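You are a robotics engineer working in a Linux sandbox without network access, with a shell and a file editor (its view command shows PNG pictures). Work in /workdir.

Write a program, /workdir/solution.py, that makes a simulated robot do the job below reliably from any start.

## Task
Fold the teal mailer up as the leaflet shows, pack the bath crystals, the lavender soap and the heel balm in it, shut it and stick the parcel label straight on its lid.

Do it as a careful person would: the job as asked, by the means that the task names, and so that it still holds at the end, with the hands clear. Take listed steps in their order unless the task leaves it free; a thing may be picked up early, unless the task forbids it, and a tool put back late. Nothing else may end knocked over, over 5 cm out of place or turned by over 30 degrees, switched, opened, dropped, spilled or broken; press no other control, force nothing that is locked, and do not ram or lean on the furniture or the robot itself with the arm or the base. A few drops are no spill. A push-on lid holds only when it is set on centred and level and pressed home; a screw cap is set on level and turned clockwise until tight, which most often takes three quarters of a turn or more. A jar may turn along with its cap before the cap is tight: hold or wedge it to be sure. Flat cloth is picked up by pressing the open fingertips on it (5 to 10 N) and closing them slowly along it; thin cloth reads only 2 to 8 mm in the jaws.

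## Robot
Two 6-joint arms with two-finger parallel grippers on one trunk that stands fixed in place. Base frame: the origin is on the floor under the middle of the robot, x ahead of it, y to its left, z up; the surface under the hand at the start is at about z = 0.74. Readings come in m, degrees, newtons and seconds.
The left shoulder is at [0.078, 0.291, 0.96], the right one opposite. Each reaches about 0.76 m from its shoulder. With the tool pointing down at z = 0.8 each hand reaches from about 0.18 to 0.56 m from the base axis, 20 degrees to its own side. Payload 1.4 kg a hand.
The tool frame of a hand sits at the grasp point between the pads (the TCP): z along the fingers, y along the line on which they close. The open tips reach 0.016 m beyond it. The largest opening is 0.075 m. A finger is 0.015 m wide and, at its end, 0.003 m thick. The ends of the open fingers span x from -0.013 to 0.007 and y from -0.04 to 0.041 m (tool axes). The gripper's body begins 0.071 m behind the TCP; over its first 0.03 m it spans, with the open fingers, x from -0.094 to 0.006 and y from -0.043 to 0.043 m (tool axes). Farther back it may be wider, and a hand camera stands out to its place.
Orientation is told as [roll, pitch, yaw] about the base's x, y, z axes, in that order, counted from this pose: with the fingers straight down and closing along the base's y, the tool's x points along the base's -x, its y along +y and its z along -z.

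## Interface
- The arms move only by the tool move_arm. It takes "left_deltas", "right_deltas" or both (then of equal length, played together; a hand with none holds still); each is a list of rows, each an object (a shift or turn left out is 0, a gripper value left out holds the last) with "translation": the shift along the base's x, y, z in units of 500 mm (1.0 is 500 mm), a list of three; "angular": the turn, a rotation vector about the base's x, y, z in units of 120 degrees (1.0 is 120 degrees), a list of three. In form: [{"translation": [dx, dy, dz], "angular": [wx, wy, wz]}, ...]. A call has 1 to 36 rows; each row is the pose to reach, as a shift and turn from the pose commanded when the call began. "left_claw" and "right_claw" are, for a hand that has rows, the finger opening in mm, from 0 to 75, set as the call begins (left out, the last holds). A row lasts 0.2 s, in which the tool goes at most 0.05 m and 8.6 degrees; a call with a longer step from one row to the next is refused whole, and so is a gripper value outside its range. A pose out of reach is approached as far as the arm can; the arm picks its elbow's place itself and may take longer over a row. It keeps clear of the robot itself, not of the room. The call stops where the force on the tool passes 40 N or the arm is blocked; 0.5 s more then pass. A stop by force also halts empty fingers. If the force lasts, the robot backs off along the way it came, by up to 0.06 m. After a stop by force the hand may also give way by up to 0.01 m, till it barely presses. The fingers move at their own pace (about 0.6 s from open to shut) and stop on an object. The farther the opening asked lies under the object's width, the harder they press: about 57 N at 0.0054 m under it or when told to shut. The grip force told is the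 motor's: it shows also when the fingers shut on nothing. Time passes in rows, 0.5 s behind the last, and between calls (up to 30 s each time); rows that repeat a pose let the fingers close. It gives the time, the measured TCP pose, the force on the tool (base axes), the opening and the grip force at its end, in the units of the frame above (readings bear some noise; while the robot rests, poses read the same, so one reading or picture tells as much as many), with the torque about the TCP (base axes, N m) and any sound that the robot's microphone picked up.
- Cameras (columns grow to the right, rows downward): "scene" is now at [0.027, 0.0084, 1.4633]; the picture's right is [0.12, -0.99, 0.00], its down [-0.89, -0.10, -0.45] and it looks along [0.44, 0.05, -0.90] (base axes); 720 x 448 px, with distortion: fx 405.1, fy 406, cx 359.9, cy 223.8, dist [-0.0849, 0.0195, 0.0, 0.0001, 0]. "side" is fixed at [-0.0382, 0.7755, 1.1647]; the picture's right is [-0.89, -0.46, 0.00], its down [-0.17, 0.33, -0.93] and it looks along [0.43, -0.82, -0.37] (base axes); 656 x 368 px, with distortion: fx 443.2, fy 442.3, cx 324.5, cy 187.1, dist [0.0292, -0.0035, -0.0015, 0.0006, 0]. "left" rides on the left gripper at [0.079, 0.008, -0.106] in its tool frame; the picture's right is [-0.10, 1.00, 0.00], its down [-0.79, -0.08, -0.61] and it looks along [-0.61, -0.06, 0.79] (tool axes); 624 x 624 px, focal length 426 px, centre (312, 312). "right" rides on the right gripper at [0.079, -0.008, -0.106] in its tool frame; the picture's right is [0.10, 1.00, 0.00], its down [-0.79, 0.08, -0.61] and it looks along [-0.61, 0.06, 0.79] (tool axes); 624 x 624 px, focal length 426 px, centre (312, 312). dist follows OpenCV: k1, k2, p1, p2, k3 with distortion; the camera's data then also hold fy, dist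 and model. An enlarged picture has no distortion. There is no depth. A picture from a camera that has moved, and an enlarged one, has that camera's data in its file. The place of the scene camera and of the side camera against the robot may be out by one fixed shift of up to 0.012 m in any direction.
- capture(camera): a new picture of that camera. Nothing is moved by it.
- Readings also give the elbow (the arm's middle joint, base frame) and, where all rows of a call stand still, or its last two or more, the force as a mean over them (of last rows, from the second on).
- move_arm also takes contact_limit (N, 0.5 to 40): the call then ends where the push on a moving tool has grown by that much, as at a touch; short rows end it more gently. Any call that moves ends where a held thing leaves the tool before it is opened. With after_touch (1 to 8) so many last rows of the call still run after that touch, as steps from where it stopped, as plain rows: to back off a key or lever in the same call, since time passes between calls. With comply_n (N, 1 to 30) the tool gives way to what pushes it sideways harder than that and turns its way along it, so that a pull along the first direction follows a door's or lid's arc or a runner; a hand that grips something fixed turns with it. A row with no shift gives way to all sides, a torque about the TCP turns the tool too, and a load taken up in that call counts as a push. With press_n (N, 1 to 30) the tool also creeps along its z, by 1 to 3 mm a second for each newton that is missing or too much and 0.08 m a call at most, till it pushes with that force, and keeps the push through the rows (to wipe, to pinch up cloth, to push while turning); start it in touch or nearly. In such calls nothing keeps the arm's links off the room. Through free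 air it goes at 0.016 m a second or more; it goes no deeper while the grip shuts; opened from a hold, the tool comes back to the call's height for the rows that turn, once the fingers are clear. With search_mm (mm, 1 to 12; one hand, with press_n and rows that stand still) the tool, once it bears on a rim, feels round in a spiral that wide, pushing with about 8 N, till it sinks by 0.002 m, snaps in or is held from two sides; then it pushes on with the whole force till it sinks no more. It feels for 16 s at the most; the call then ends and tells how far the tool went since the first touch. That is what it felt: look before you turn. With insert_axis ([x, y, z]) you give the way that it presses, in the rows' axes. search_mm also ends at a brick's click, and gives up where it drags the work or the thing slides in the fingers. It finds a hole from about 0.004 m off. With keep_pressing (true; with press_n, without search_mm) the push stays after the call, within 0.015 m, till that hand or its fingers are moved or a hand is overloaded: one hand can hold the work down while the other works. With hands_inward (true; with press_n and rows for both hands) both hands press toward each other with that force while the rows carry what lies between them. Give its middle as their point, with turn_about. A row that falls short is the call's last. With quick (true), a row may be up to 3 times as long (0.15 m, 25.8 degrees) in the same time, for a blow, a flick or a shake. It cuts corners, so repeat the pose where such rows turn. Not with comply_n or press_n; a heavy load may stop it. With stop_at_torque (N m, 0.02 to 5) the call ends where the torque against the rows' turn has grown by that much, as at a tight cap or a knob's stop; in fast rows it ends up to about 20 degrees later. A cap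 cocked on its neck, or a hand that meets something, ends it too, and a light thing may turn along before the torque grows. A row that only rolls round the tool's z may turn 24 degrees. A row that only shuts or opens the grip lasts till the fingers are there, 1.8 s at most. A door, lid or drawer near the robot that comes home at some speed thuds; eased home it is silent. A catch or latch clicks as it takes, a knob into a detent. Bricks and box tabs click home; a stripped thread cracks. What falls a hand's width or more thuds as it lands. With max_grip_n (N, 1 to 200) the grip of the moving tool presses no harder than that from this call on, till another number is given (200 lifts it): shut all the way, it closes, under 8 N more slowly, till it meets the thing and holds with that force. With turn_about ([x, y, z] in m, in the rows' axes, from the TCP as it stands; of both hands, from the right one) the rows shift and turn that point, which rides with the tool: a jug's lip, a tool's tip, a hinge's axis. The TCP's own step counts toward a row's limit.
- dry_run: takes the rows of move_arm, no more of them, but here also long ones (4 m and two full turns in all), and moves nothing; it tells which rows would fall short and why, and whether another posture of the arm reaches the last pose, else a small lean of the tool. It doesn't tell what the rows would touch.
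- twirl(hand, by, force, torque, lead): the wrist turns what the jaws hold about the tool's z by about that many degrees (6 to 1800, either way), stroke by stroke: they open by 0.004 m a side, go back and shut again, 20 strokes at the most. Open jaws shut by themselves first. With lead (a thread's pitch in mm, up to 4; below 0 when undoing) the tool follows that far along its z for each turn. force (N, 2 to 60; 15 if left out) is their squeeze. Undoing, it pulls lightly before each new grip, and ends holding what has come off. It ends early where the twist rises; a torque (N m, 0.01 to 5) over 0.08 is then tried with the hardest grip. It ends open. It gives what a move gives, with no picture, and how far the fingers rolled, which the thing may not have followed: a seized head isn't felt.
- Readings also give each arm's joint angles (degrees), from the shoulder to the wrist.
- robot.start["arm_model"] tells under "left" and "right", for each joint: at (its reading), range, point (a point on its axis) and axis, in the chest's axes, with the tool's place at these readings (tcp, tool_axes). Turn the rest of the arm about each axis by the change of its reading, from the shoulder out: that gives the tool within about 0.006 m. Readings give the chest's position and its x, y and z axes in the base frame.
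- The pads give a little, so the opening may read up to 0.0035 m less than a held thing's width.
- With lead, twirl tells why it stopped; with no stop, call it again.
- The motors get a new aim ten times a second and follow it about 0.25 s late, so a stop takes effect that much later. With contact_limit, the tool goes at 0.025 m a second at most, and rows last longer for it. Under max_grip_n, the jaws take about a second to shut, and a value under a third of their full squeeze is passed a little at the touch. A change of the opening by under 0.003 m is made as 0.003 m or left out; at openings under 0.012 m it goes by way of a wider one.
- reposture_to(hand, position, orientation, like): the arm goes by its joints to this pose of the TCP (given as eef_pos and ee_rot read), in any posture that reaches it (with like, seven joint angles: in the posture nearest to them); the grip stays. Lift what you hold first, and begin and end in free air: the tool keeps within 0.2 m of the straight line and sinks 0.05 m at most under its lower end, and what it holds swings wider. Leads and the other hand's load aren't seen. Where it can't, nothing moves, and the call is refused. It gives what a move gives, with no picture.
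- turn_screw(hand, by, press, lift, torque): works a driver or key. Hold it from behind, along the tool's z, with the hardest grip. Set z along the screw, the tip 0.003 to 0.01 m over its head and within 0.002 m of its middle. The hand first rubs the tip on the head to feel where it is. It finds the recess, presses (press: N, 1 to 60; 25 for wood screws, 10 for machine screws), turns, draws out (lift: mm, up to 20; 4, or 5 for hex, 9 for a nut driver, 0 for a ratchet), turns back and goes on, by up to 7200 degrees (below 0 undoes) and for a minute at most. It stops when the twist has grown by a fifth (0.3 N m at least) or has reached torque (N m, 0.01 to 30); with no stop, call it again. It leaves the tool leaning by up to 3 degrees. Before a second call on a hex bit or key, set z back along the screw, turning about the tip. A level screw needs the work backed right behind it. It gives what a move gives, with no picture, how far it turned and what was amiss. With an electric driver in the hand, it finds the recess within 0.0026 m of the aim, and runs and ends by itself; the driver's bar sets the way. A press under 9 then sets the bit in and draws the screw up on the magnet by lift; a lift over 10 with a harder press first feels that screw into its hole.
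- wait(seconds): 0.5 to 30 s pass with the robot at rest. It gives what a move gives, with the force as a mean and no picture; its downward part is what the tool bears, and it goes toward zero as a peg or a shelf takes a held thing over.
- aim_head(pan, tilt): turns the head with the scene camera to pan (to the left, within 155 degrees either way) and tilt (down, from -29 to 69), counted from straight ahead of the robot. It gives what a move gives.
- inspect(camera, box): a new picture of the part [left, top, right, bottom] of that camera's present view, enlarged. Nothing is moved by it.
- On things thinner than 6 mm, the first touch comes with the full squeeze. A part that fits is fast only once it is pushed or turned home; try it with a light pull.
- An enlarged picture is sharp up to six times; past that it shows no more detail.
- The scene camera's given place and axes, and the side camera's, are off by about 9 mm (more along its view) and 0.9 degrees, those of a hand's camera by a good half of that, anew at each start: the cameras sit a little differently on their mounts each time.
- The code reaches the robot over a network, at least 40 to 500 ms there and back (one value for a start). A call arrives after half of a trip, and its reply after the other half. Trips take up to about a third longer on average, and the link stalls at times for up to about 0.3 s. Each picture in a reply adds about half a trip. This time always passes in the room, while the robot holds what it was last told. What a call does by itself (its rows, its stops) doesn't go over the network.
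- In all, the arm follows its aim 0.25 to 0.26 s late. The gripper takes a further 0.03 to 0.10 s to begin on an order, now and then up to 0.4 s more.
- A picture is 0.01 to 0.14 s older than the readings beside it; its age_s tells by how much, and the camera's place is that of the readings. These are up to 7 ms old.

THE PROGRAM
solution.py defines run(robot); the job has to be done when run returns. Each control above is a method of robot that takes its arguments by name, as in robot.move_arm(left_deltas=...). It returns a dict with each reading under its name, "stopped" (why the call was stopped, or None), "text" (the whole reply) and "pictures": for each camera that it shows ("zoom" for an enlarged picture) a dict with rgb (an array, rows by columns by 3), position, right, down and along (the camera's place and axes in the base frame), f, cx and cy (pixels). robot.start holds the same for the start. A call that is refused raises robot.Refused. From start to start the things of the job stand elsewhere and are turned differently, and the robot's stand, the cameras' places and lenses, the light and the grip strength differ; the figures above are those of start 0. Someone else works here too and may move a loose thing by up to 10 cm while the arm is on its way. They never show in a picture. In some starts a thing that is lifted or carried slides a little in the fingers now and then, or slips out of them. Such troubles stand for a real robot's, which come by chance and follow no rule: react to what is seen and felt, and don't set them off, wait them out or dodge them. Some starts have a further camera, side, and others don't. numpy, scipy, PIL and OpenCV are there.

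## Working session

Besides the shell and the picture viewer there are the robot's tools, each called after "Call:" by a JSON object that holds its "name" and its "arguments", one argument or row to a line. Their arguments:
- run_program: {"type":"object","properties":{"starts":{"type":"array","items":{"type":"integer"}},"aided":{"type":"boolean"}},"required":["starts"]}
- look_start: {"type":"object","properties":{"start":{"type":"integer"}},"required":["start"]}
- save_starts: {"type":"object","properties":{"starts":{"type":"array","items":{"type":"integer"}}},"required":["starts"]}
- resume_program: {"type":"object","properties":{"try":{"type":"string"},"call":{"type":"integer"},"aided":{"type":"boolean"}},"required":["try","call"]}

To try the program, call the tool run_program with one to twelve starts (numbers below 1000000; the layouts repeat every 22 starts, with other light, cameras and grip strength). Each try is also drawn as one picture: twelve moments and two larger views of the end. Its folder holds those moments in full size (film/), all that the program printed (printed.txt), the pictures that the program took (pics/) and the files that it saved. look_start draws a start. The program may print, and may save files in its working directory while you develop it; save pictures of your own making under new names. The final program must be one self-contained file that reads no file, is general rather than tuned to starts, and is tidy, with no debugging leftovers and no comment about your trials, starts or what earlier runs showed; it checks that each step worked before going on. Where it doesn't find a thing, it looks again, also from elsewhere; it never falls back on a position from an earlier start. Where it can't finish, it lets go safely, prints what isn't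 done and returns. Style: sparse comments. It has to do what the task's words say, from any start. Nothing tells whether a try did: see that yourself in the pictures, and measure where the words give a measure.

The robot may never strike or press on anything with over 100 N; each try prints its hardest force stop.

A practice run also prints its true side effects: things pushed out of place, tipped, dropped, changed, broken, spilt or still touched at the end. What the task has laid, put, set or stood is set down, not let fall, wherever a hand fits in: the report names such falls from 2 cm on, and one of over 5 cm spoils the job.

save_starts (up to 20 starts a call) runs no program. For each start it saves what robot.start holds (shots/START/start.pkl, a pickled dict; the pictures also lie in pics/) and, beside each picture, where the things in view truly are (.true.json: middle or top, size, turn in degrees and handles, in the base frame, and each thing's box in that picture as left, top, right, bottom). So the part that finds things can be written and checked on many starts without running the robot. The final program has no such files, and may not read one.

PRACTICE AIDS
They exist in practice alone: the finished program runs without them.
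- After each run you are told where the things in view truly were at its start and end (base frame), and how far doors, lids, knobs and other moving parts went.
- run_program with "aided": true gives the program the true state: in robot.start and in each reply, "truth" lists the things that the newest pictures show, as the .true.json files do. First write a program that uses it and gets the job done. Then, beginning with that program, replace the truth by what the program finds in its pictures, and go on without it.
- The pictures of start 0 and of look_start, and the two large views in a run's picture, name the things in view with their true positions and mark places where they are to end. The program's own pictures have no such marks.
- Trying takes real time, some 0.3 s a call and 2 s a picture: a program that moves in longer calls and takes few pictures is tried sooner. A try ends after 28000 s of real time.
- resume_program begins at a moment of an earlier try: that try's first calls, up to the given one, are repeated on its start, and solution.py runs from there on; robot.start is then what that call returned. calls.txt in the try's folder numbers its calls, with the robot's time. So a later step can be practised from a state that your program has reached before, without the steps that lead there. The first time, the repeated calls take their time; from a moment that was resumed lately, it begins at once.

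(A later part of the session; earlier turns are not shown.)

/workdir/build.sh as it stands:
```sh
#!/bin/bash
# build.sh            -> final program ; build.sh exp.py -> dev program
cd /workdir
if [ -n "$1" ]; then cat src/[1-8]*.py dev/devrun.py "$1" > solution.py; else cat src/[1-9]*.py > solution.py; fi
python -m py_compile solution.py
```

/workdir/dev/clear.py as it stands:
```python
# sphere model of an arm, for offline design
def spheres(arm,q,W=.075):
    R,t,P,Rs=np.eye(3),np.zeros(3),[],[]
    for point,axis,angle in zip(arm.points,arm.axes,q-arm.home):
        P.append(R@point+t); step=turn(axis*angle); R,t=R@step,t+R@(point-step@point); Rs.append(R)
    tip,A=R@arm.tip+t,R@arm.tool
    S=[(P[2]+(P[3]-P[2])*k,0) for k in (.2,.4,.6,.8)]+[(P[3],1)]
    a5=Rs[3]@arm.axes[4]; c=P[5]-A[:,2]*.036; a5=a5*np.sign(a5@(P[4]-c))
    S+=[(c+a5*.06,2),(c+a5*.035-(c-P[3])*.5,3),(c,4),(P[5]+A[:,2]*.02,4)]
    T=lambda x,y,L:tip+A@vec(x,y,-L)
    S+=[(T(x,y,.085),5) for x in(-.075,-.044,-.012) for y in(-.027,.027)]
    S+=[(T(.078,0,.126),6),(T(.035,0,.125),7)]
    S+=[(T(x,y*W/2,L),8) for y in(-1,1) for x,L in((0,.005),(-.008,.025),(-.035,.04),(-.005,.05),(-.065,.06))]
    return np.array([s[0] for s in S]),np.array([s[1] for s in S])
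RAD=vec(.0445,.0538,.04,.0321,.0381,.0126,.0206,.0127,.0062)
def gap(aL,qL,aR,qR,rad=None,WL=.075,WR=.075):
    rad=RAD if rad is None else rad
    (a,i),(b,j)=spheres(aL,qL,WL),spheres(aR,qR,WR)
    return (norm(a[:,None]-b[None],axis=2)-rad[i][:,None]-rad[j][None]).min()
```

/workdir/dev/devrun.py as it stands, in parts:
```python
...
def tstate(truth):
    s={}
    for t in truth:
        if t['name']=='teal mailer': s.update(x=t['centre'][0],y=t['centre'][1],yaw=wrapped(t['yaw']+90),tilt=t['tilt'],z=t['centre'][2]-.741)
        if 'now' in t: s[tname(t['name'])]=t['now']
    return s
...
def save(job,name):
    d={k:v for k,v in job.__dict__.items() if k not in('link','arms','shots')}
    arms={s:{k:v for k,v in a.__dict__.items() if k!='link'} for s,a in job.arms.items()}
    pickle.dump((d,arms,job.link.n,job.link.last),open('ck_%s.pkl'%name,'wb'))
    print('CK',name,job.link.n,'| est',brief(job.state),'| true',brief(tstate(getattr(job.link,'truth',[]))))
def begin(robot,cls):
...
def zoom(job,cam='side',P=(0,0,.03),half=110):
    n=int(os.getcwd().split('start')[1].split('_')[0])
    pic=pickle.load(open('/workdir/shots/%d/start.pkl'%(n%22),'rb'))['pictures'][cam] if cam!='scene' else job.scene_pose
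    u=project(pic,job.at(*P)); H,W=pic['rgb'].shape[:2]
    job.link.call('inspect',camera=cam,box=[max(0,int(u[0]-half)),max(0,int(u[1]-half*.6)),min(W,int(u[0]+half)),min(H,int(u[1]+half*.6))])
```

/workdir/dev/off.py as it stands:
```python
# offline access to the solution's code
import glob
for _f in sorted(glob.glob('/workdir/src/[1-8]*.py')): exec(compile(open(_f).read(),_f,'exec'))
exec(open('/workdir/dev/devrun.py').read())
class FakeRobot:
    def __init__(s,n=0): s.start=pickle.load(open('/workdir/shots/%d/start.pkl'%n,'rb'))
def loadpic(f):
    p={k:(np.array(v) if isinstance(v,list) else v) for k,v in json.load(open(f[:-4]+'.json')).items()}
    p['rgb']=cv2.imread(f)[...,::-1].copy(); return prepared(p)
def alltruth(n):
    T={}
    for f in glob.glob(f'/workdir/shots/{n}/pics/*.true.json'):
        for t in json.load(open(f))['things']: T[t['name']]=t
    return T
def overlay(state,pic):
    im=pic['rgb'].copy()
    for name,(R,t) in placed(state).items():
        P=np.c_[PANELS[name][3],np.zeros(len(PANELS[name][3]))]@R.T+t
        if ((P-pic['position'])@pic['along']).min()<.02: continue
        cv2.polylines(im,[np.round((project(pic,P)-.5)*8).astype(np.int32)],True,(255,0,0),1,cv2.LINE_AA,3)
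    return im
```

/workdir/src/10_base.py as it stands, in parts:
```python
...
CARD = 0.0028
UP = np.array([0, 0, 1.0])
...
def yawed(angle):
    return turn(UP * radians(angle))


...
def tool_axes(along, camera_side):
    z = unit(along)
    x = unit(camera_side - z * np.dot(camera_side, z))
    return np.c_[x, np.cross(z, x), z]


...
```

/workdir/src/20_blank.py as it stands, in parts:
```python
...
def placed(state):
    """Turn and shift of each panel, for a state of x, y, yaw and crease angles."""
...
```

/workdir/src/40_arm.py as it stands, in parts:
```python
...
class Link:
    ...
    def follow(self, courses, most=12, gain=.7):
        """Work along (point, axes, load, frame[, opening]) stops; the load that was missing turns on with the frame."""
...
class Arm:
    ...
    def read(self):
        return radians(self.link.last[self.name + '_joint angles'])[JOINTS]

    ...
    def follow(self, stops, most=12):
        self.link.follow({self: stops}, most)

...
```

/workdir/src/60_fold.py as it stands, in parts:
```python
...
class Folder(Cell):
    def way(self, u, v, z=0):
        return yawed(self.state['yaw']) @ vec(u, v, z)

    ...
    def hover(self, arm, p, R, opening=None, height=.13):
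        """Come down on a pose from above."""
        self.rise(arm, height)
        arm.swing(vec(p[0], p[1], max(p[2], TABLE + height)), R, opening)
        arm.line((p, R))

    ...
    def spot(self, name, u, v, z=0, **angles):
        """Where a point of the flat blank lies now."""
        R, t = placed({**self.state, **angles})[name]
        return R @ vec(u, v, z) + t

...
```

```bash
cd /workdir; cat src/50_cell.py src/60_fold.py dev/devrun.py
```

```text
SURVEY = [(-.07, .06, .18, 0, 0, 0), (-.03, .10, .12, -70, 0, 0), (-.07, .02, .12, 45, 0, 0), (-.06, .06, .11, 0, 25, 0),
          (.0, .08, .11, 0, -15, 0), (-.04, .0, .11, -20, 0, -35), (.06, .12, .11, -120, 0, 0), (-.02, .12, .11, -70, 30, 0)]


class Cell:
    """Both arms, the head camera and what is known of the mailer."""

    def __init__(self, robot):
        self.link = Link(robot)
        self.arms = {1: Arm(self.link, 'left'), -1: Arm(self.link, 'right')}
        self.head_error = np.zeros(6)
        self.state = None

    def overview(self):
        pic = prepared(self.link.call('capture', camera='scene')['pictures']['scene'])
        return moved_camera(pic, self.head_error)

    def park(self, arm):
        arm.swing(vec(.27, .42 * arm.side, .95), grip_axes(), opening=.075)

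    def at(self, u, v, z=0):
        """A point of the mailer's frame; z counts from the table."""
        return vec(self.state['x'], self.state['y'], TABLE) + yawed(self.state['yaw']) @ vec(u, v, z)

    def axes(self, yaw=0, forward=0, left=0):
        return yawed(self.state['yaw']) @ grip_axes(yaw, forward, left)

    def find_blank(self):
        for arm in self.arms.values():
            self.park(arm)
        for pan, tilt in ((0, 60), (10, 55), (-10, 65)):
            self.link.call('aim_head', pan=pan, tilt=tilt)
            self.link.call('wait', seconds=.5)
            pic = self.overview()
            area, self.state = match_flat(pic, range(-180, 180, 4))
            if area > .05:
                return pic
        raise Trouble('the flat mailer was not found')

    def calibrate(self):
        """The flat blank is the target that shows the arms' joint offsets and the cameras' errors."""
        pic = self.find_blank()
        shots = [(None, pic, None, eye_over_blank(pic, self.state, (10, 6, 4, 3, 3)))]
        for side, arm in self.arms.items():
            count = 0
            for x, y, z, yaw, forward, left in SURVEY:
                try:
                    arm.swing(vec(min(self.state['x'], .42) + x, self.state['y'] + y * side, TABLE + z),
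                              grip_axes(yaw * side, forward, left * side))
                except OutOfReach:
                    continue
                self.link.call('wait', seconds=.5)
                raw, q = arm.shoot()
                pic, guess = with_pose(raw, *arm.eye(raw, q, arm.offset, arm.mount)), self.state
                if count == 0:
                    guess = match_flat(pic, guess['yaw'] + np.arange(-16, 17, 2))[1] or guess
                found = eye_over_blank(pic, guess, (40, 28, 20, 14, 10, 6, 4, 3))
                self.note('survey', arm.name, found[3])
                if found[3] > .35:
                    shots.append((arm, raw, q, found))
                    count += 1
                    self.adjust(shots, 2)
            self.park(arm)
            if count < 4:
                raise Trouble(f'the {arm.name} camera did not see enough of the mailer')
        self.shots = shots
        self.adjust(shots, 8)

    def adjust(self, shots, rounds):
        sigma = np.r_[1, 1, 60, ([.04] * 6 + [.004] * 3 + [.008] * 3) * 2, [.012] * 3 + [.015] * 3]
        slots = {self.arms[1]: 3, self.arms[-1]: 15}

        def misses(z):
            x = z * sigma
            origin, frame, parts = vec(x[0], x[1], TABLE), yawed(x[2]), [z[3:]]
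            for arm, pic, q, (p, R, weight, _) in shots:
                if arm:
                    eye, axes = arm.eye(pic, q, *x[slots[arm]:slots[arm] + 12].reshape(2, 6))
                else:
                    eye, axes = camera_pose(moved_camera(pic, x[27:]))
                parts.append(weight @ np.r_[frame.T @ (eye - origin) - p, rotvec(frame.T @ axes @ R.T)])
            return np.concatenate(parts)

        start = [self.state[key] for key in ('x', 'y', 'yaw')] + [v for arm in slots for v in (*arm.offset, *arm.mount)]
        x = optimize.least_squares(misses, np.r_[start, self.head_error] / sigma, max_nfev=rounds + 1).x * sigma
        self.note('adjust', np.sqrt(np.mean(misses(x / sigma) ** 2)))
        self.state, self.head_error = dict(zip(('x', 'y', 'yaw'), x)), x[27:]
        for arm, k in slots.items():
            arm.offset, arm.mount = x[k:k + 12].reshape(2, 6)

    def note(self, *words):
        pass




def crease_moment(angle, length):
    return length * (.22 + .013 * angle)


class Folder(Cell):
    def way(self, u, v, z=0):
        return yawed(self.state['yaw']) @ vec(u, v, z)

    def rise(self, arm, height=.13, opening=None):
        p, R = arm.pose(arm.goal)
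        if arm.load.any():
            arm.push((p, R))
        if p[2] < TABLE + height:
            arm.line((vec(p[0], p[1], TABLE + height), R), opening=opening, tolerance=.02)

    def hover(self, arm, p, R, opening=None, height=.13):
        """Come down on a pose from above."""
        self.rise(arm, height)
        arm.swing(vec(p[0], p[1], max(p[2], TABLE + height)), R, opening)
        arm.line((p, R))

    def land(self, arm, p, R, opening):
        self.hover(arm, p + UP * .015, R, opening)
        if not arm.touch(p - UP * .012, R):
            raise Trouble('the card was not felt under the fingers')

    def hold(self, arm, p, R, opening=.075, force=14):
        """Pin the card to the table until this hand is moved again."""
        self.land(arm, p, R, opening)
        arm.push((*arm.pose(), -UP * force * .8))
        arm.stay(4, press_n=force, keep_pressing=True, insert_axis=[0, 0, -1])

    def slide(self, x, y, yaw):
        """Drag the flat blank to a place, with the fingertips of each hand on a side wall."""
        for side, arm in self.arms.items():
            self.land(arm, self.at(-.03, .135 * side, CARD), self.axes(0, 12), .05)
        origin, spin = self.at(0, 0), yaw - self.state['yaw']
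        shift = vec(x, y, TABLE) - origin
        count = int((norm(shift) + .14 * abs(radians(spin))) / .005) + 1
        plans = {}
        for arm in self.arms.values():
            p, R = arm.pose()
            path = [(origin + shift * k + yawed(spin * k) @ (p - origin), yawed(spin * k) @ R) for k in np.linspace(0, 1, count + 1)]
            q, plan = arm.goal, [(arm.goal, -UP * f) for f in (1.5, 3, 4.5, 6)]
            for k, ((p0, _), (p1, R1)) in enumerate(zip(path, path[1:])):
                q = arm.solve(p1, R1, q)
                plan.append((q, -UP * 6 + unit(p1 - p0) * min(k + 1, 2)))
            plans[arm] = plan + [(q, plan[-1][1] * f) for f in (1, 1, .6, .3, 0)]
        self.link.play(plans)
        self.state.update(x=x, y=y, yaw=yaw)
        for arm in self.arms.values():
            self.rise(arm)

    def track(self, pics, loose=(), sigma=(.01, .01, 3), reaches=(16, 10, 6, 4, 3)):
        """Update the mailer's place, and the angles of the loose creases, from pictures."""
        keys = ['x', 'y', 'yaw', *loose]
        start = [self.state.get(key, 0) for key in keys]
        x, cov, share = fit_outline(lambda x: [({**self.state, **dict(zip(keys, x))}, pic) for pic in pics],
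                                    start, [*sigma] + [15] * len(loose), reaches)
        self.state.update(zip(keys, x))
        self.note('track', self.state, share)
        return share

    def pry(self, arm, hinge, out, radius, camera_side, lean=np.zeros(3), top=30, strokes=2):
        """Raise a lying panel a little: one fingertip pins its neighbour, the other grips its edge and tilts up."""
        pivot = hinge - out * (.075 - radius) / 2 + UP * CARD

        def hand(tilt, opening=.075, force=0, lift=0, shift=0):
            R = tool_axes(out * sin(radians(tilt)) - UP * cos(radians(tilt)) + lean, camera_side)
            return pivot + UP * lift + out * shift + R[:, 1] * np.sign(R[:, 1] @ out) * opening / 2, R, -UP * force

        self.hover(arm, *hand(-2, lift=.012)[:2], .075)
        slip = (.075 - radius) / 2
        for _ in range(strokes + 3):
            arm.push(hand(-2), hand(-1, force=20))
            arm.push(*[hand(tilt, radius + .004, 20) for tilt in (-1, -1, -1, -1, 0, 1, 2, 3, 4, 12)], hand(top, radius, 20, shift=slip),
                     step=.004, opening=radius - .02, max_grip_n=17)
            strokes -= arm.width() > radius - .012
            arm.push(hand(top, .075, 12, shift=slip), hand(top - 5, shift=slip), hand(-2, lift=.03), opening=.075, step=.012)
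            if strokes == 0:
                break

    def pin(self, side, u, v=.075, force=25):
        """Hold the blank with both fingertips of one hand, which leans away from the other."""
        self.hold(self.arms[side], self.at(u, v * side, CARD + .003), self.axes(-90 * side, 0, -30 * side), force=force)

    def turn_over(self, arm, hinge, out, radius, length, camera_side, lean, start=16, end=168, tilt=27, dwell=2):
        """Get the outer finger under a raised panel and lay the panel over on its neighbour."""
        opening, r = .04, radius - .011
        along = -out * sin(radians(tilt)) - UP * cos(radians(tilt))
        R = tool_axes(along + lean, camera_side)
        outer = R[:, 1] * np.sign(R[:, 1] @ out) * opening / 2
        axis = np.cross(out, UP)

        def finger(r, angle, past=0, share=0, inward=0):
            frame = turn(axis * radians(angle))
            force = share * crease_moment(angle, length) / r
            return hinge + frame @ out * r + along * past - outer, R, frame @ (UP - out * inward) * force, frame

        self.hover(arm, *finger(radius + .014, 7)[:2], opening)
        past = min(.011, (radius * sin(radians(start)) - .007) / cos(radians(tilt)))
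        arm.push(finger(radius + .003, start, past)[:3], step=.006)
        angles = np.linspace(start, end, int((end - start) / 11) + 2)
        arm.follow([finger(radius - .001, a, past, 1, .4) if a < 90 - tilt else finger(r, a, 0, 1) for a in angles])
        self.link.call('wait', seconds=dwell)
        arm.push(*[finger(r, a, 0, share)[:3] for a, share in zip(np.linspace(end, .5 * end, 5), (1, .7, .4, .1, 0))],
                 finger(radius + .025, .5 * end - 25)[:3], step=.012)

    def twist(self, arm, name, point, peak, dwell=20):
        """Pinch a standing ear from above at a point of the flat blank, and turn it about its crease."""
        def hand(angle, lift=0):
            R, t = placed({**self.state, name: angle})[name]
            along, outward = R @ vec(-np.sign(point[0]), 0, 0), R @ vec(0, np.sign(point[1]), 0)
            return R @ vec(*point, 0) + t - along * lift, tool_axes(along, -outward)

        now = self.state.get(name, 0)
        start = max(now, 30)
        self.hover(arm, hand(now, .04)[0], hand(start)[1], .036)
        arm.line((hand(now)[0], hand(start)[1]), tolerance=.003)
        arm.push(hand(start), step=.004, opening=0, max_grip_n=30)
        arm.follow([(*hand(a), NO_LOAD, yawed(0)) for a in np.linspace(start, peak, int(abs(peak - start) / 25) + 2)[1:]], 5)
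        self.link.call('wait', seconds=dwell)
        rest = peak - 55
        arm.push(*[hand(a) for a in np.linspace(peak, rest, 5)], step=.012)
        arm.stay(2, opening=.03)
        arm.line(hand(rest, .06), tolerance=.02)
        self.state[name] = rest

    def clear(self, *arms):
        for arm in arms or self.arms.values():
            self.rise(arm)
            p, R = arm.pose(arm.goal)
            if self.state.get('back', 0) > 30 and (p - self.at(0, 0)) @ self.way(0, arm.side) < .19:
                arm.line((self.aside(arm, p), R), tolerance=.03)
            self.park(arm)

    def aside(self, arm, p):
        u = min((p - self.at(0, 0)) @ self.way(1, 0), -.02)
        return self.at(u, .2 * arm.side, p[2] - TABLE)

    def back_ear(self, side):
        arm, name = self.arms[side], 'back ear' + SIDES[side]
        self.pry(arm, self.at(.085, .095 * side), self.way(0, side), .054, self.way(-1, 0), self.way(.3, 0))
        self.clear(arm)
        self.pin(-side, .02, .13)
        self.track([self.overview()], [name])
        self.turn_over(arm, self.at(.085, .095 * side), self.way(0, side), .054, .059, self.way(-1, 0), self.way(.25, 0),
                       start=self.state[name], end=152, tilt=33, dwell=20)
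        self.state[name] = 90
        self.clear()
        self.track([self.overview()], [name])

    def spot(self, name, u, v, z=0, **angles):
        """Where a point of the flat blank lies now."""
        R, t = placed({**self.state, **angles})[name]
        return R @ vec(u, v, z) + t

    def swing_back(self, side, start, end):
        """Pinch a folded back ear and turn the back wall up by it."""
        arm, name = self.arms[side], 'back ear' + SIDES[side]

        def hand(angle, down=0):
            return self.spot(name, .093, .134 * side, **{'back': angle, name: 90}), self.axes(0, angle - end + 43), -UP * down

        p, R, _ = hand(start)
        self.hover(arm, p + UP * .045, R, .03, .15)
        arm.line((p, R), tolerance=.003)
        arm.stay(opening=0, max_grip_n=60)
        yield
        arm.push(*[hand(angle, np.interp(angle, (0, 25, 45), (0, 2, 6))) for angle in np.linspace(start, end, 5)], step=.005)
        yield hand
        arm.push(hand(end), opening=.03)
        p, R, _ = hand(end)
        arm.line((p - R[:, 2] * .05, R), tolerance=.02)
        yield

    def raise_back(self, side):
        """The hands take turns; the one of this side ends holding the wall upright and the mailer down."""
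        first, second = self.swing_back(-side, 0, 44), self.swing_back(side, 44, 87)
        next(first), next(first), next(second), next(first)
        self.clear(self.arms[-side])
        hand = next(second)
        self.arms[side].push(hand(87, 11))
        self.state['back'] = 87

    def roll(self, side):
        """The inner finger curls the side wall up and over, the outer one props it, the palm presses the tabs home."""
        arm = self.arms[side]

        def hand(v, z, tilt, opening, inward=0, down=0, lean=.8):
            """The inner fingertip at v and z (mm)."""
            across = self.way(0, side * cos(radians(tilt)), -sin(radians(tilt)))
            R = tool_axes(self.way(lean, -side * sin(radians(tilt)), -cos(radians(tilt))), self.way(-1, 0))
            tip = self.at(.012, side * v / 1000, z / 1000)
            return tip + across * opening / 2000, R, self.way(0, -side * inward, -down), yawed(0), opening / 1000

        def straddle(angle, tilt, down, lean=.8):
            """The inner fingertip on the inner wall, which hangs at this angle below level."""
            v, z = 90 - 45 * cos(radians(angle)), 66 - 45 * sin(radians(angle))
            return hand(v, z, tilt, (99.5 - v) / cos(radians(tilt)), 2.5, down, lean)

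        self.hover(arm, *hand(243, 8, 45, 0)[:2], 0)
        arm.push(hand(220, 7, 45, 0)[:2], step=.005)
        arm.follow([hand(214, 22, 45, 0, 1, -1), hand(207, 44, 45, 0, 1, -1.5), hand(193, 69, 45, 20, 1, -1.5),
                    hand(174, 88, 45, 40, 1.5, -1), hand(153, 100, 45, 58, 1.5, -.5), hand(130, 104, 45, 72, 1.5),
                    hand(108, 101, 45, 72, 2), hand(88, 93, 45, 72, 2, .5), hand(70, 85, 45, 66, 2, 1),
                    hand(54, 78, 35, 57, 2.5, 1.5), straddle(0, 22, 2), straddle(20, 15, 2.5),
                    straddle(40, 10, 2.5), straddle(58, 5, 2, .9), straddle(74, 0, 1.5, 1)], 3)
        clicks = self.link.clicks
        for grip in (9, 6, 4):
            arm.push(hand(90, 18, 0, 9, lean=1)[:3], opening=0, max_grip_n=35)
            arm.push(hand(90, 14, 0, 9, 0, 8, 1)[:3])
            arm.push(hand(90, 12, 0, 9, 0, 10, 1)[:3], max_grip_n=grip)
            arm.stay(3)
            if self.link.clicks > clicks:
                break
        arm.push(hand(86, 7, 0, 16, 0, 11, 1)[:3], opening=.016, max_grip_n=200)
        arm.stay(2)
        self.let_go(arm, .03, UP * .07)

    def clamp(self, side, u=-.005, force=10):
        """Pinch a finished side wall and bear down on it."""
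        arm, p, R = self.arms[side], self.at(u, .0947 * side, .04), self.axes(0, 33)
        self.hover(arm, p + UP * .04, R, .035)
        arm.line((p, R), tolerance=.003)
        arm.stay(opening=0, max_grip_n=40)
        arm.push((p, R, -UP * force))

    def let_go(self, arm, opening, away):
        p, R = arm.pose(arm.goal)
        arm.push((p, R))
        arm.stay(2, opening=opening)
        arm.line((p + away, R), tolerance=.02)

import os, pickle, sys, time, json, traceback
np.set_printoptions(precision=4, suppress=True, linewidth=200)
SHORT={'front wall':'front','back wall':'back','outer wall':'outer','wall top':'top','inner wall':'inner','lid wing':'wing'}
def tname(n):
    n=n[12:]; tag=''
    if n.startswith('left '): n,tag=n[5:],'L'
    if n.startswith('right '): n,tag=n[6:],'R'
    return SHORT.get(n,'tuck' if 'tuck' in n or 'flap' in n else n)+tag
def tstate(truth):
    s={}
    for t in truth:
        if t['name']=='teal mailer': s.update(x=t['centre'][0],y=t['centre'][1],yaw=wrapped(t['yaw']+90),tilt=t['tilt'],z=t['centre'][2]-.741)
        if 'now' in t: s[tname(t['name'])]=t['now']
    return s
ONLY=None
def brief(s):
    o='(%.0f,%.0f,%.1f'%(s['x']*1e3,s['y']*1e3,s['yaw']) if 'x' in s else '('
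    if s.get('tilt'): o+=' tilt%d'%s['tilt']
    return o+') '+' '.join('%s=%.0f'%(k.replace('front ear','fe').replace('back ear','be'),v) for k,v in sorted(s.items()) if k not in("x","y","z","yaw","tilt") and abs(v)>1.5 and (ONLY is None or k in ONLY))
_call=Link.call
def _logged(self,name,**args):
    r=_call(self,name,**args); self.n=getattr(self,'n',0)+1
    if 'truth' in r: self.truth=r['truth']
    job=self.job
    if name=='move_arm' and job.verbose:
        for a in job.arms.values():
            if a.name+'_deltas' in args:
                F=yawed(job.state['yaw']) if job.state else np.eye(3); o=job.at(0,0) if job.state else 0
                L=lambda p:'%.0f,%.0f,%.0f'%tuple(F.T@(p-o)*1e3)
                extra=[l for l in r['text'].split('\n') if not l.startswith(('left_','right_','time_s','chest','head','left joints','right joints','stopped','stops so'))]
                print(self.n,a.name[0],L(a.pose(a.goal)[0]),'at',L(a.pose()[0]),'F%.0f,%.0f,%.0f'%tuple(F.T@a.force()),'w%.1f'%(a.width()*1e3),(r['stopped'] or '')[:120],brief(tstate(getattr(self,'truth',[]))),*extra)
    return r
Link.call=_logged
def _note(self,*w):
    print(' '.join(('%.3f'%x if isinstance(x,float) else brief(x) if isinstance(x,dict) else str(x)) for x in w))
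Cell.note=_note
def save(job,name):
    d={k:v for k,v in job.__dict__.items() if k not in('link','arms','shots')}
    arms={s:{k:v for k,v in a.__dict__.items() if k!='link'} for s,a in job.arms.items()}
    pickle.dump((d,arms,job.link.n,job.link.last),open('ck_%s.pkl'%name,'wb'))
    print('CK',name,job.link.n,'| est',brief(job.state),'| true',brief(tstate(getattr(job.link,'truth',[]))))
def begin(robot,cls):
    if 'arm_model' in robot.start and robot.start['time_s']<.5:
        job=cls(robot); job.link.n=0
    else:
        d,arms,n,last=pickle.load(open('/workdir/runs/'+RESUME,'rb'))
        job=cls.__new__(cls); job.__dict__.update(d); job.link=Link(robot); job.link.n=n; job.arms={}
        if 'left_joint angles' not in robot.start: job.link.last=last
        for s,v in arms.items():
            a=job.arms[s]=Arm.__new__(Arm); a.__dict__.update(v); a.link=job.link; job.link.arms.append(a)
    job.link.job=job; job.verbose=False; job.link.truth=robot.start.get('truth',[])
    return job
def zoom(job,cam='side',P=(0,0,.03),half=110):
    n=int(os.getcwd().split('start')[1].split('_')[0])
    pic=pickle.load(open('/workdir/shots/%d/start.pkl'%(n%22),'rb'))['pictures'][cam] if cam!='scene' else job.scene_pose
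    u=project(pic,job.at(*P)); H,W=pic['rgb'].shape[:2]
    job.link.call('inspect',camera=cam,box=[max(0,int(u[0]-half)),max(0,int(u[1]-half*.6)),min(W,int(u[0]+half)),min(H,int(u[1]+half*.6))])
```

```bash
cd /workdir; cat src/30_vision.py dev/kin.py; sed -n 1,200p runs/067_start0/printed.txt | tail -32 | cut -c1-170
```

```text
def project(pic, points):
    d = np.asarray(points, float) - pic['position']
    depth = np.maximum(d @ pic['along'], 1e-3)
    x, y = d @ pic['right'] / depth, d @ pic['down'] / depth
    if 'dist' in pic:
        k1, k2, p1, p2, k3 = pic['dist']
        r = x * x + y * y
        gain = 1 + k1 * r + k2 * r ** 2 + k3 * r ** 3
        x, y = x * gain + 2 * p1 * x * y + p2 * (r + 2 * x * x), y * gain + p1 * (r + 2 * y * y) + 2 * p2 * x * y
    return np.stack([pic['f'] * x + pic['cx'], pic.get('fy', pic['f']) * y + pic['cy']], -1)


def camera_pose(pic):
    return np.array(pic['position']), np.c_[pic['right'], pic['down'], pic['along']]


def with_pose(pic, p, R):
    return dict(pic, position=p, right=R[:, 0], down=R[:, 1], along=R[:, 2])


def moved_camera(pic, change):
    p, R = camera_pose(pic)
    return with_pose(pic, p + change[:3], turn(change[3:]) @ R)


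def prepared(pic):
    """The picture with its teal strength and teal mask."""
    rgb = cv2.GaussianBlur(pic['rgb'].astype(np.float32), (0, 0), .7)
    r, g, b = rgb[..., 0], rgb[..., 1], rgb[..., 2]
    mask = (g > 1.45 * r + 6) & (b > 1.25 * r + 4) & (g > .75 * b) & (b > .65 * g)
    return dict(pic, teal=np.minimum(g, 1.15 * b) - r, mask=mask.astype(np.float32))


def sample(image, uv):
    return ndimage.map_coordinates(image, [uv[..., 1] - .5, uv[..., 0] - .5], order=1, mode='nearest')


def plan_view(pic, image, centre, cells, size, height=TABLE):
    """A square map of a level plane: rows run along x, columns along y."""
    steps = (np.arange(cells) - (cells - 1) / 2) * size
    x, y = np.meshgrid(centre[0] + steps, centre[1] + steps, indexing='ij')
    uv = project(pic, np.stack([x, y, np.full_like(x, height)], -1)).astype(np.float32) - .5
    return cv2.remap(image, uv[..., 0], uv[..., 1], cv2.INTER_LINEAR)


def match_flat(pic, yaws, centre=(.45, 0), size=.004, cells=301):
    """Rough place of the flat blank in a picture, and the teal area that speaks for it."""
    votes = plan_view(pic, 2 * pic['mask'] - 1, centre, cells, size)
    best, half = (0, None), 80
    for yaw in yaws:
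        stencil = np.zeros((2 * half + 1, 2 * half + 1), np.uint8)
        for *_, shape in PANELS.values():
            corners = shape @ yawed(yaw)[:2, :2].T / size + half
            cv2.fillPoly(stencil, [np.round(corners[:, ::-1] * 8).astype(np.int32)], 1, shift=3)
        weights = 2.0 * stencil - cv2.dilate(stencil, np.ones((13, 13), np.uint8))
        score = cv2.filter2D(votes, -1, weights.astype(np.float32), borderType=cv2.BORDER_CONSTANT)
        cell = np.array(np.unravel_index(score.argmax(), score.shape))
        if score.max() * size ** 2 > best[0]:
            x, y = centre + (cell - (cells - 1) / 2) * size
            best = (score.max() * size ** 2, {'x': x, 'y': y, 'yaw': yaw})
    return best


def outline(state, pic):
    """The mailer's outline in a picture: panel, points on it, pixels and outward normals."""
    frames, eye = placed(state), pic['position']
    corner = np.array(pic['rgb'].shape[1::-1]) - 4
    for name, (R, t) in frames.items():
        local, normals = RIMS[name]
        local = local + UP * np.sign((eye - t) @ R[:, 2]) * CARD / 2
        points, normals = local @ R.T + t, normals @ R.T
        tangents = np.cross(R[:, 2], normals)
        outward = np.cross(tangents, points - eye)
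        outward /= norm(outward, axis=1)[:, None]
        facing = (outward * normals).sum(1)
        outward *= np.sign(facing)[:, None]
        uv = project(pic, points)
        ok = ((points - eye) @ pic['along'] > .03) & (uv > 4).all(1) & (uv < corner).all(1) & (abs(facing) > .12)
        ok &= ray_hits(frames, eye, points, name) > .995
        for gap in (.0015, .005):
            ok &= np.isinf(ray_hits(frames, eye, points + outward * gap))
        if ok.any():
            n = (project(pic, points + tangents * .001) - uv)[:, ::-1] * (1, -1)
            sign = np.sign(((project(pic, points + outward * .001) - uv) * n).sum(1))
            yield name, local[ok], uv[ok], (n * (sign / (norm(n, axis=1) + 1e-9))[:, None])[ok]


def find_edges(pic, uv, normals, reach):
    """The nearest fall from teal to something else along each normal."""
    steps = np.arange(-reach - 4, reach + 4.01, .5)
    line = uv[:, None] + steps[:, None] * normals[:, None]
    teal, mask = sample(pic['teal'], line), sample(pic['mask'], line)
    fall = teal[:, 6:-10] - teal[:, 10:-6]
    good = (mask[:, 2:-14] > .5) & (mask[:, 16:] < .5) & (fall > 6) & (fall > .25 * teal[:, 2:-14])
    good[:, 1:-1] &= (fall[:, 1:-1] >= fall[:, :-2]) & (fall[:, 1:-1] > fall[:, 2:])
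    good[:, [0, -1]] = False
    at, row = steps[8:-8], np.arange(len(uv))
    k = np.where(good, abs(at), 1e9).argmin(1).clip(1, len(at) - 2)
    a, b, c = fall[row, k - 1], fall[row, k], fall[row, k + 1]
    offset = at[k] + .25 * (a - c) / np.minimum(a - 2 * b + c, -1e-6)
    return uv + offset[:, None] * normals, good.any(1)


def fit_outline(views, start, sigma, reaches=(24, 16, 10, 6, 4, 3)):
    """Lay the outlines of views(x) = [(state, pic), ...] on teal edges: x, covariance, share that fits."""
    start, sigma = np.array(start, float), np.array(sigma, float)
    x = start.copy()
    for reach in reaches:
        seen, total = [], 0
        for state, pic in views(x):
            seen.append([])
            for name, local, uv, normals in outline(state, pic):
                found, ok = find_edges(pic, uv, normals, reach)
                seen[-1].append((name, local[ok], found[ok], normals[ok]))
                total += len(uv)

        def misses(x):
            parts = [np.zeros(0)]
            for (state, pic), edges in zip(views(x), seen):
                frames = placed(state)
                for name, local, found, normals in edges:
                    R, t = frames[name]
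                    parts.append(((project(pic, local @ R.T + t) - found) * normals).sum(1))
            return np.concatenate(parts)

        miss = misses(x)
        J = np.array([(misses(x + d * sigma * 1e-3) - miss) * 1e3 for d in np.eye(len(x))]).T
        step = np.zeros(len(x))
        for _ in range(6):
            weight = .25 / (1 + ((miss + J @ step) / max(.7, reach / 4)) ** 2) ** 2
            H = (J.T * weight) @ J + np.eye(len(x))
            step = -np.linalg.solve(H, (J.T * weight) @ miss + (x - start) / sigma)
        x = x + step * sigma
    return x, np.linalg.inv(H) * np.outer(sigma, sigma), (abs(miss + J @ step) < 1.5).sum() / max(total, 60)


def eye_over_blank(pic, state, reaches):
    """The camera's pose in the flat blank's frame, the weights of its errors, and the share that fits."""
    change, cov, share = fit_outline(lambda x: [(state, moved_camera(pic, x))], np.zeros(6), [.03] * 3 + [.08] * 3, reaches)
    p, R = camera_pose(moved_camera(pic, change))
    frame = yawed(state['yaw'])
    both = np.kron(np.eye(2), frame)
    cov = both.T @ cov @ both + np.diag([.0012 ** 2] * 3 + [.003 ** 2] * 3)
    return frame.T @ (p - vec(state['x'], state['y'], TABLE)), frame.T @ R, np.linalg.cholesky(np.linalg.inv(cov)).T, share


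# offline kinematic replay: reach, arm-arm gap, table and card clearance
exec(open('/workdir/dev/off.py').read()); exec(open('/workdir/dev/clear.py').read())
LOG={}
def hand_cloud(W):
    P=[];T=[]
    for L in (25,33,42,52,62,72,80):
        xb=np.interp(L,(0,20,40,57,62,80),(-7,-24,-45,-70,-95,-95)); t=np.interp(L,(0,20,33,72),(2,5,8,24))
        for s in(-1,1):
            for x in np.linspace(xb,7,4):
                for y in (W*500,min(W*500+t,max(43,W*500+12))): P.append((x,s*y,-L)); T.append('finger')
    for L in(80,100,117):
        for x in np.linspace(-94,6,5):
            for y in np.linspace(-43,43,4): P.append((x,y,-L)); T.append('body')
    for x in(60,95):
        for y in(-22,22):
            for L in(111,141): P.append((x,y,-L)); T.append('cam')
    return np.array(P)/1000,np.array(T)
def panel_dist(frame,shape,P):
    R,t=frame; Q=(P-t)@R; a,b=shape,np.roll(shape,-1,0); d=b-a
    k=np.clip(((Q[:,None,:2]-a)*d).sum(2)/(d*d).sum(1),0,1)
    e=norm(Q[:,None,:2]-a-k[...,None]*d,axis=2).min(1)
    e=np.where(in_polygon(shape,Q[:,:2]),0,e)
    return np.hypot(e,Q[:,2])-CARD/2
def card_gaps(a,state,q=None):
    q=a.goal if q is None else q
    p,R=a.pose(q); C,T=hand_cloud(a.W); C=C@R.T+p
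    S,i=spheres(a,q,a.W); m=i<5; P=np.r_[C,S[m]]; rad=np.r_[np.zeros(len(C)),RAD[i[m]]]; T=np.r_[T,['wrist']*m.sum()]
    out={}
    for name,fr in placed(state).items():
        d=panel_dist(fr,PANELS[name][3],P)-rad
        for part in('finger','body','cam','wrist'): out[a.name[0]+part+'/'+name]=d[T==part].min()
    out[a.name[0]+'body/table']=(P[T!='finger',2]-rad[T!='finger']).min()-TABLE
    return out
def _play(self,plans,**o):
    n=max(map(len,plans.values())); plans={a:a.stretched(p,n) for a,p in plans.items()}; stop=None; job=self.job
    for a in job.arms.values():
        if a.name+'_claw' in o: a.W=o[a.name+'_claw']/1e3
    if 'contact_limit' in o: n=max(1,n-3); stop='touch'
    LOG['calls']=LOG.get('calls',0)+(n+35)//36
    for k in range(n):
        for a,plan in plans.items():
            a.goal,a.load=plan[k]; a.aim=a.goal
            if 'near' in LOG:
                if job.check:
                    for key,d in card_gaps(a,job.state).items(): LOG['near'][key]=min(LOG['near'].get(key,1),d)
                if job.watch: job.watch(a,*a.pose())
        if 'near' in LOG:
            L,R=job.arms[1],job.arms[-1]; LOG['rows']+=1
            LOG['gap']=min(LOG['gap'],gap(L,L.goal,R,R.goal,WL=L.W,WR=R.W))
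    return stop
Link.play=_play
Arm.read=lambda s:s.goal if hasattr(s,'goal') else radians(s.link.last[s.name+'_joint angles'])[JOINTS]
Arm.width=lambda s:s.W+.02
Arm.settle=lambda s,*a:None
Link.call=lambda s,name,**k:s.last
def fake(cls,x=.39,y=0,yaw=0,check=True,**angles):
    LOG.clear()
    job=cls(FakeRobot()); job.link.job=job; job.state=dict(x=x,y=y,yaw=yaw,**angles); job.watch=None; job.check=check
    job.track=lambda *a,**k:1; job.overview=lambda:None
    for a in job.arms.values(): a.W=.075
    for a in job.arms.values(): job.park(a)
    return job
def step(name,f,lim=.012,skip=()):
    LOG.update(gap=1,rows=0,calls=0,near={})
    try: f(); e=''
    except Trouble as err: e='!! '+str(err)
    near=' '.join('%s=%.0f'%(k,v*1e3) for k,v in sorted(LOG['near'].items(),key=lambda kv:kv[1]) if v<lim and not any(s in k for s in skip))
    print('%-9s gap %3.0f rows %d calls %d %s | %s'%(name,LOG['gap']*1e3,LOG['rows'],LOG['calls'],e,near))
EARS={'front':89,'back':90,'front earL':90,'front earR':90,'back earL':92,'back earR':92}
WALL=lambda t:{'outer'+t:90,'top'+t:80,'inner'+t:100}
BOX={**EARS,**WALL('L'),**WALL('R')}
track (360,24,1.7) wingL=82 wingR=84 0.794
CK wings 436 | est (360,24,1.7) wingL=82 wingR=84 | true (360,24,1.0) wingL=93 wingR=95
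track (360,21,0.2) lid=-11 tuck=71 wingL=94 wingR=89 0.879
CK tuck 468 | est (360,21,0.2) lid=-11 tuck=71 wingL=94 wingR=89 | true (361,20,0.0) tuck=73 wingL=92 wingR=88
469 l -89,399,230 at -90,400,227 F-1,-1,-1 w75.0  (361,20,0.0) tuck=73 wingL=92 wingR=88
470 l 82,10,230 at 81,11,227 F-3,1,-1 w66.0  (361,20,0.0) lid=-13 tuck=73 wingL=92 wingR=88
471 l 82,10,222 at 81,9,220 F2,-2,1 w66.0  (361,20,0.0) lid=-13 tuck=73 wingL=92 wingR=88
472 l 79,10,205 at 78,11,203 F1,-1,2 w62.0  (361,20,0.0) lid=-13 tuck=87 wingL=92 wingR=88
473 l 57,10,202 at 58,11,199 F1,-2,1 w61.8  (360,20,0.0) lid=-4 tuck=88 wingL=92 wingR=88
474 l 36,10,193 at 39,11,194 F0,-1,1 w61.8  (355,21,0.0) lid=2 tuck=88 wingL=92 wingR=88
475 l 18,10,179 at 17,10,179 F1,-0,2 w61.8  (354,21,0.0) lid=12 tuck=91 wingL=92 wingR=88
476 l 1,10,163 at 2,10,165 F1,1,3 w62.0  (354,21,0.0) lid=20 tuck=91 wingL=92 wingR=88
477 l -13,10,143 at -19,12,137 F-1,2,0 w62.3  (310,20,0.0) lid=2 tuck=74 wingL=92 wingR=88
478 l -24,10,114 at -23,9,114 F-1,1,0 w59.4  (306,21,0.0 tilt1) tuck=74 wingL=92 wingR=88
479 l -22,10,112 at -22,11,109 F2,-1,1 w57.6  (306,22,0.0) lid=-2 tuck=81 wingL=92 wingR=88
480 l -19,10,110 at -21,12,107 F1,-2,1 w51.7  (304,22,0.0) lid=-2 tuck=85 wingL=92 wingR=88
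481 l -16,10,108 at -17,10,106 F1,-1,-0 w49.7  (307,21,0.0) tuck=88 wingL=92 wingR=88
482 l -21,10,99 at -19,10,104 F0,-1,3 w49.7  (307,21,0.0) lid=5 tuck=90 wingL=92 wingR=88
483 l -24,10,90 at -18,9,101 F0,-2,5 w49.7  (306,21,0.0) lid=9 tuck=93 wingL=92 wingR=88
484 l -26,10,83 at -18,9,99 F-1,0,8 w49.7  (306,21,0.0) lid=13 tuck=96 wingL=92 wingR=88
485 l -41,10,84 at -39,9,89 F-2,2,8 w72.6  (307,19,0.0) lid=18 tuck=85 wingL=92 wingR=88
486 l -44,10,76 at -40,8,87 F-2,1,14 w72.6  (308,19,0.0 tilt3) lid=23 tuck=84 wingL=92 wingR=88
487 l -46,10,67 at -33,9,84 F-2,-0,15 w72.8  (309,19,0.0 tilt10) lid=32 tuck=84 wingL=92 wingR=88
488 l -47,10,59 at -25,7,78 F1,3,16 w73.0  (312,19,0.0 tilt21) lid=46 tuck=83 wingL=92 wingR=88
489 l -47,10,57 at -23,7,76 F1,2,18 w73.0  (312,19,0.0 tilt21) lid=49 tuck=83 wingL=92 wingR=88
490 l -47,10,57 at -23,7,76 F0,1,17 w73.0  (312,19,0.0 tilt21) lid=49 tuck=83 wingL=92 wingR=88
492 l -47,10,57 at -21,7,77 F-1,2,8 w72.8  (312,19,1.0 tilt21) lid=50 tuck=83 wingL=92 wingR=88
493 l -47,10,140 at -45,13,141 F-1,1,-0 w72.6  (312,23,1.0 tilt1) lid=24 tuck=69 wingL=92 wingR=88
track (321,26,0.8) lid=92 tuck=90 wingL=94 wingR=89 0.486
CK shut 500 | est (321,26,0.8) lid=92 tuck=90 wingL=94 wingR=89 | true (314,25,0.0) tuck=69 wingL=92 wingR=88
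```

```bash
cd /workdir; cat > dev/e.py <<'EOF'
RESUME='067_start0/ck_shut.pkl'
ONLY=['lid','tuck','wingL','wingR']
def run(robot):
    job=begin(robot,Shutter); L,R=job.arms[1],job.arms[-1]
    job.state.update(x=.314,y=.025,yaw=0,lid=24,tuck=69)
    self=job; arm=L; side=1; v=.008
    def hand(front, tilt, opening, down):
        across = self.way(cos(tilt), 0, sin(tilt))
        R = tool_axes(np.cross(self.way(0, 1), across) - self.way(0, .3 * side), self.way(0, side))
        return front + across * opening / 2 - R[:, 0] * .005, R, -UP * down, yawed(0), opening - .001
    def wedge(lid,tuck,s=.034,tilt=0,down=2.):
        front=self.spot('tuck',.2355+s,v,-CARD/2,lid=lid,tuck=tuck)
        a=self.way(cos(radians(tilt)),0,sin(radians(tilt)))
        Rl,t=placed({**self.state,'lid':lid})['lid']
        w=((t-Rl[:,2]*CARD/2-front)@Rl[:,2])/(a@Rl[:,2])
        return hand(front,radians(tilt),w,down)
    def sync():
        t=tstate(job.link.truth); job.state.update({k:t[k] for k in('x','y','yaw') if k in t})
    job.verbose=True
    front=self.spot('tuck',.2355+.027,v,-CARD/2)
    p,Rr,*_=hand(front,0,.044,0)
    self.hover(arm,p+UP*.012,Rr,.044,.2)
    for lid in (26,32,38,44,50):
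        p,Rr,ld,fr,w=wedge(lid,76,.030)
        arm.follow([hand(self.spot('tuck',.2355+.03,v,-CARD/2,lid=lid,tuck=76),0,.044,1.5)],2); sync()
    zoom(job,'side',(0,0,.1),110)
    for lid,tuck,tilt in((52,85,3),(53,95,6),(54,105,9),(55,115,12),(56,122,15)):
        arm.follow([wedge(lid,tuck,tilt=tilt)],2); sync()
    zoom(job,'side',(0,0,.1),110)
    save(job,'sq')
EOF
./build.sh dev/e.py
```

```text
(no output)
```

Call:
{"name": "resume_program", "arguments": {
  "try": "067_start0",
  "call": 500,
  "aided": true
}}

```text
start 0: the program ran to its end; ended at 1236 s after 14 calls; force stops 0; side effects: gift box lid is still touched; gift box flap is still touched; picture: runs/069_start0/film.png
truly, at the start (base frame, m): teal mailer middle [0.345, 0.034, 0.741], turned -94.0 degrees; bath crystals middle [0.48, 0.276, 0.748], turned -140.0 degrees; teal mailer inside top [0.349, 0.034, 0.743], turned -94.0 degrees; lavender soap middle [0.407, 0.4, 0.748], turned 60.0 degrees; heel balm middle [0.299, -0.25, 0.748], turned -10.0 degrees; parcel label middle [0.506, -0.308, 0.815], turned -117.0 degrees; teal mailer right front ear middle [0.249, -0.081, 0.741], turned to -0.0 degrees (shut 90.0, open 0.0); teal mailer right outer wall middle [0.338, -0.096, 0.741], turned to -0.0 degrees (shut 90.0, open 0.0); teal mailer right wall top middle [0.335, -0.13, 0.741], turned to 0.0 degrees (shut 90.0, open 0.0); teal mailer front wall middle [0.255, 0.04, 0.741], turned to 0.0 degrees (shut 90.0, open 0.0); teal mailer left front ear middle [0.264, 0.161, 0.741], turned to -0.0 degrees (shut 90.0, open 0.0); teal mailer left outer wall middle [0.353, 0.164, 0.741], turned to -0.0 degrees (shut 90.0, open 0.0); teal mailer right inner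 wall middle [0.333, -0.165, 0.741], turned to 0.0 degrees (shut 90.0, open 0.0); teal mailer left wall top middle [0.356, 0.199, 0.741], turned to 0.0 degrees (shut 90.0, open 0.0); teal mailer left inner wall middle [0.358, 0.233, 0.741], turned to 0.0 degrees (shut 90.0, open 0.0); teal mailer right back ear middle [0.427, -0.092, 0.741], turned to 0.0 degrees (shut 90.0, open 0.0)
truly, at the end (base frame, m): teal mailer middle [0.346, 0.026, 0.741], turned -91.0 degrees; bath crystals middle [0.48, 0.276, 0.748], turned -140.0 degrees; lavender soap middle [0.407, 0.4, 0.748], turned 60.0 degrees; heel balm middle [0.299, -0.25, 0.748], turned -10.0 degrees; parcel label middle [0.506, -0.308, 0.815], turned -117.0 degrees; teal mailer tuck flap middle [0.288, 0.027, 0.828], turned to 90.0 degrees (shut 90.0, open 0.0); teal mailer lid middle [0.352, 0.026, 0.829], turned to 63.5 degrees (shut 90.0, open 0.0); teal mailer front wall middle [0.287, 0.027, 0.773], turned to 89.5 degrees (shut 90.0, open 0.0); teal mailer left lid wing middle [0.342, 0.113, 0.808], turned to 92.5 degrees (shut 90.0, open 0.0); teal mailer left wall top middle [0.347, 0.122, 0.805], turned to 79.4 degrees (shut 90.0, open 0.0); teal mailer right lid wing middle [0.34, -0.061, 0.808], turned to 88.4 degrees (shut 90.0, open 0.0); teal mailer left inner wall middle [0.347, 0.118, 0.775], turned to 99.9 degrees (shut 90.0, open 0.0); teal mailer right wall top middle [0.345, -0.069, 0.805], turned to 88.7 degrees (shut 90.0, open 0.0); teal mailer left outer wall middle [0.347, 0.125, 0.773], turned to 89.7 degrees (shut 90.0, open 0.0); teal mailer back wall middle [0.405, 0.026, 0.773], turned to 91.2 degrees (shut 90.0, open 0.0); teal mailer right inner wall middle [0.345, -0.065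, 0.774], turned to 90.6 degrees (shut 90.0, open 0.0)
truly, parts that move: teal mailer right front ear turns from 90 (shut) to 0 (open) degrees: -0 at the start, -0 to -0 on the way, -0 at the end; teal mailer right outer wall turns from 90 (shut) to 0 (open) degrees: -0 at the start, -0 to 89.6 on the way, 89.6 at the end; teal mailer right wall top turns from 90 (shut) to 0 (open) degrees: 0 at the start, 0 to 88.7 on the way, 88.7 at the end; teal mailer front wall turns from 90 (shut) to 0 (open) degrees: 0 at the start, 0 to 89.5 on the way, 89.5 at the end; teal mailer left front ear turns from 90 (shut) to 0 (open) degrees: -0 at the start, -0 to -0 on the way, -0 at the end; teal mailer left outer wall turns from 90 (shut) to 0 (open) degrees: -0 at the start, -0 to 89.7 on the way, 89.7 at the end; teal mailer right inner wall turns from 90 (shut) to 0 (open) degrees: 0 at the start, 0 to 90.6 on the way, 90.6 at the end; teal mailer left wall top turns from 90 (shut) to 0 (open) degrees: 0 at the start, 0 to 79.4 on the way, 79.4 at the end
501 l 8,3,200 at 10,4,200 F-1,2,-1 w43.8  (314,25,0.0) lid=24 tuck=69 wingL=92 wingR=88
502 l 8,3,182 at 9,1,183 F1,0,1 w43.8  (314,25,0.0) lid=24 tuck=69 wingL=92 wingR=88
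503 l 2,3,163 at -3,5,161 F-1,0,0 w43.8  (316,26,0.0) lid=28 tuck=75 wingL=92 wingR=88
504 l -8,3,154 at -12,4,153 F2,-1,1 w43.8  (316,26,0.0) lid=33 tuck=78 wingL=92 wingR=88
505 l -17,3,144 at -21,4,144 F1,-1,0 w43.8  (316,26,0.0) lid=38 tuck=78 wingL=92 wingR=88
506 l -25,3,134 at -27,4,134 F1,-0,1 w43.8  (316,26,0.0) lid=43 tuck=78 wingL=92 wingR=88
507 l -31,3,122 at -33,4,124 F2,-1,2 w42.0  (316,26,0.0) lid=49 tuck=78 wingL=92 wingR=88
509 l -28,3,113 at -33,4,115 F-0,-0,2 w53.2  (316,26,0.0) lid=52 tuck=80 wingL=92 wingR=88
510 l -25,3,109 at -33,5,109 F1,-2,2 w49.5  (317,26,0.0) lid=56 tuck=84 wingL=92 wingR=88
511 l -22,3,105 at -30,5,105 F1,-2,1 w46.4  (323,27,0.0) lid=59 tuck=86 wingL=92 wingR=88
512 l -20,3,102 at -28,5,101 F-0,-1,1 w42.5  (333,27,0.0) lid=61 tuck=89 wingL=92 wingR=88
513 l -18,3,101 at -25,5,99 F-1,0,3 w38.5  (346,26,-1.0) lid=64 tuck=90 wingL=92 wingR=88
CK sq 514 | est (346,26,-1.0) lid=24 tuck=69 wingL=94 wingR=89 | true (346,26,-1.0) lid=64 tuck=90 wingL=92 wingR=88
```

```bash
cd /workdir
python3 - <<'EOF'
s=open('dev/e.py').read()
a=s.index("    for lid in (26,32")
s=s[:a]+'''    for lid in (26,32,38,44):
        arm.follow([hand(self.spot('tuck',.2355+.03,v,-CARD/2,lid=lid,tuck=76),0,.044,1.5)],2)
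    sync()
    for lid,tuck,tilt,s in((45,76,-2,.042),(47,80,-2,.049),(49,88,0,.051),(51,96,3,.051),(52,104,6,.051),(53,111,9,.051),(54,116,10,.051)):
        arm.follow([wedge(lid,tuck,s,tilt=tilt)],2)
    zoom(job,'side',(0,0,.1),110)
    save(job,'sq')
'''
open('dev/e.py','w').write(s)
EOF
./build.sh dev/e.py
```

```text
(no output)
```

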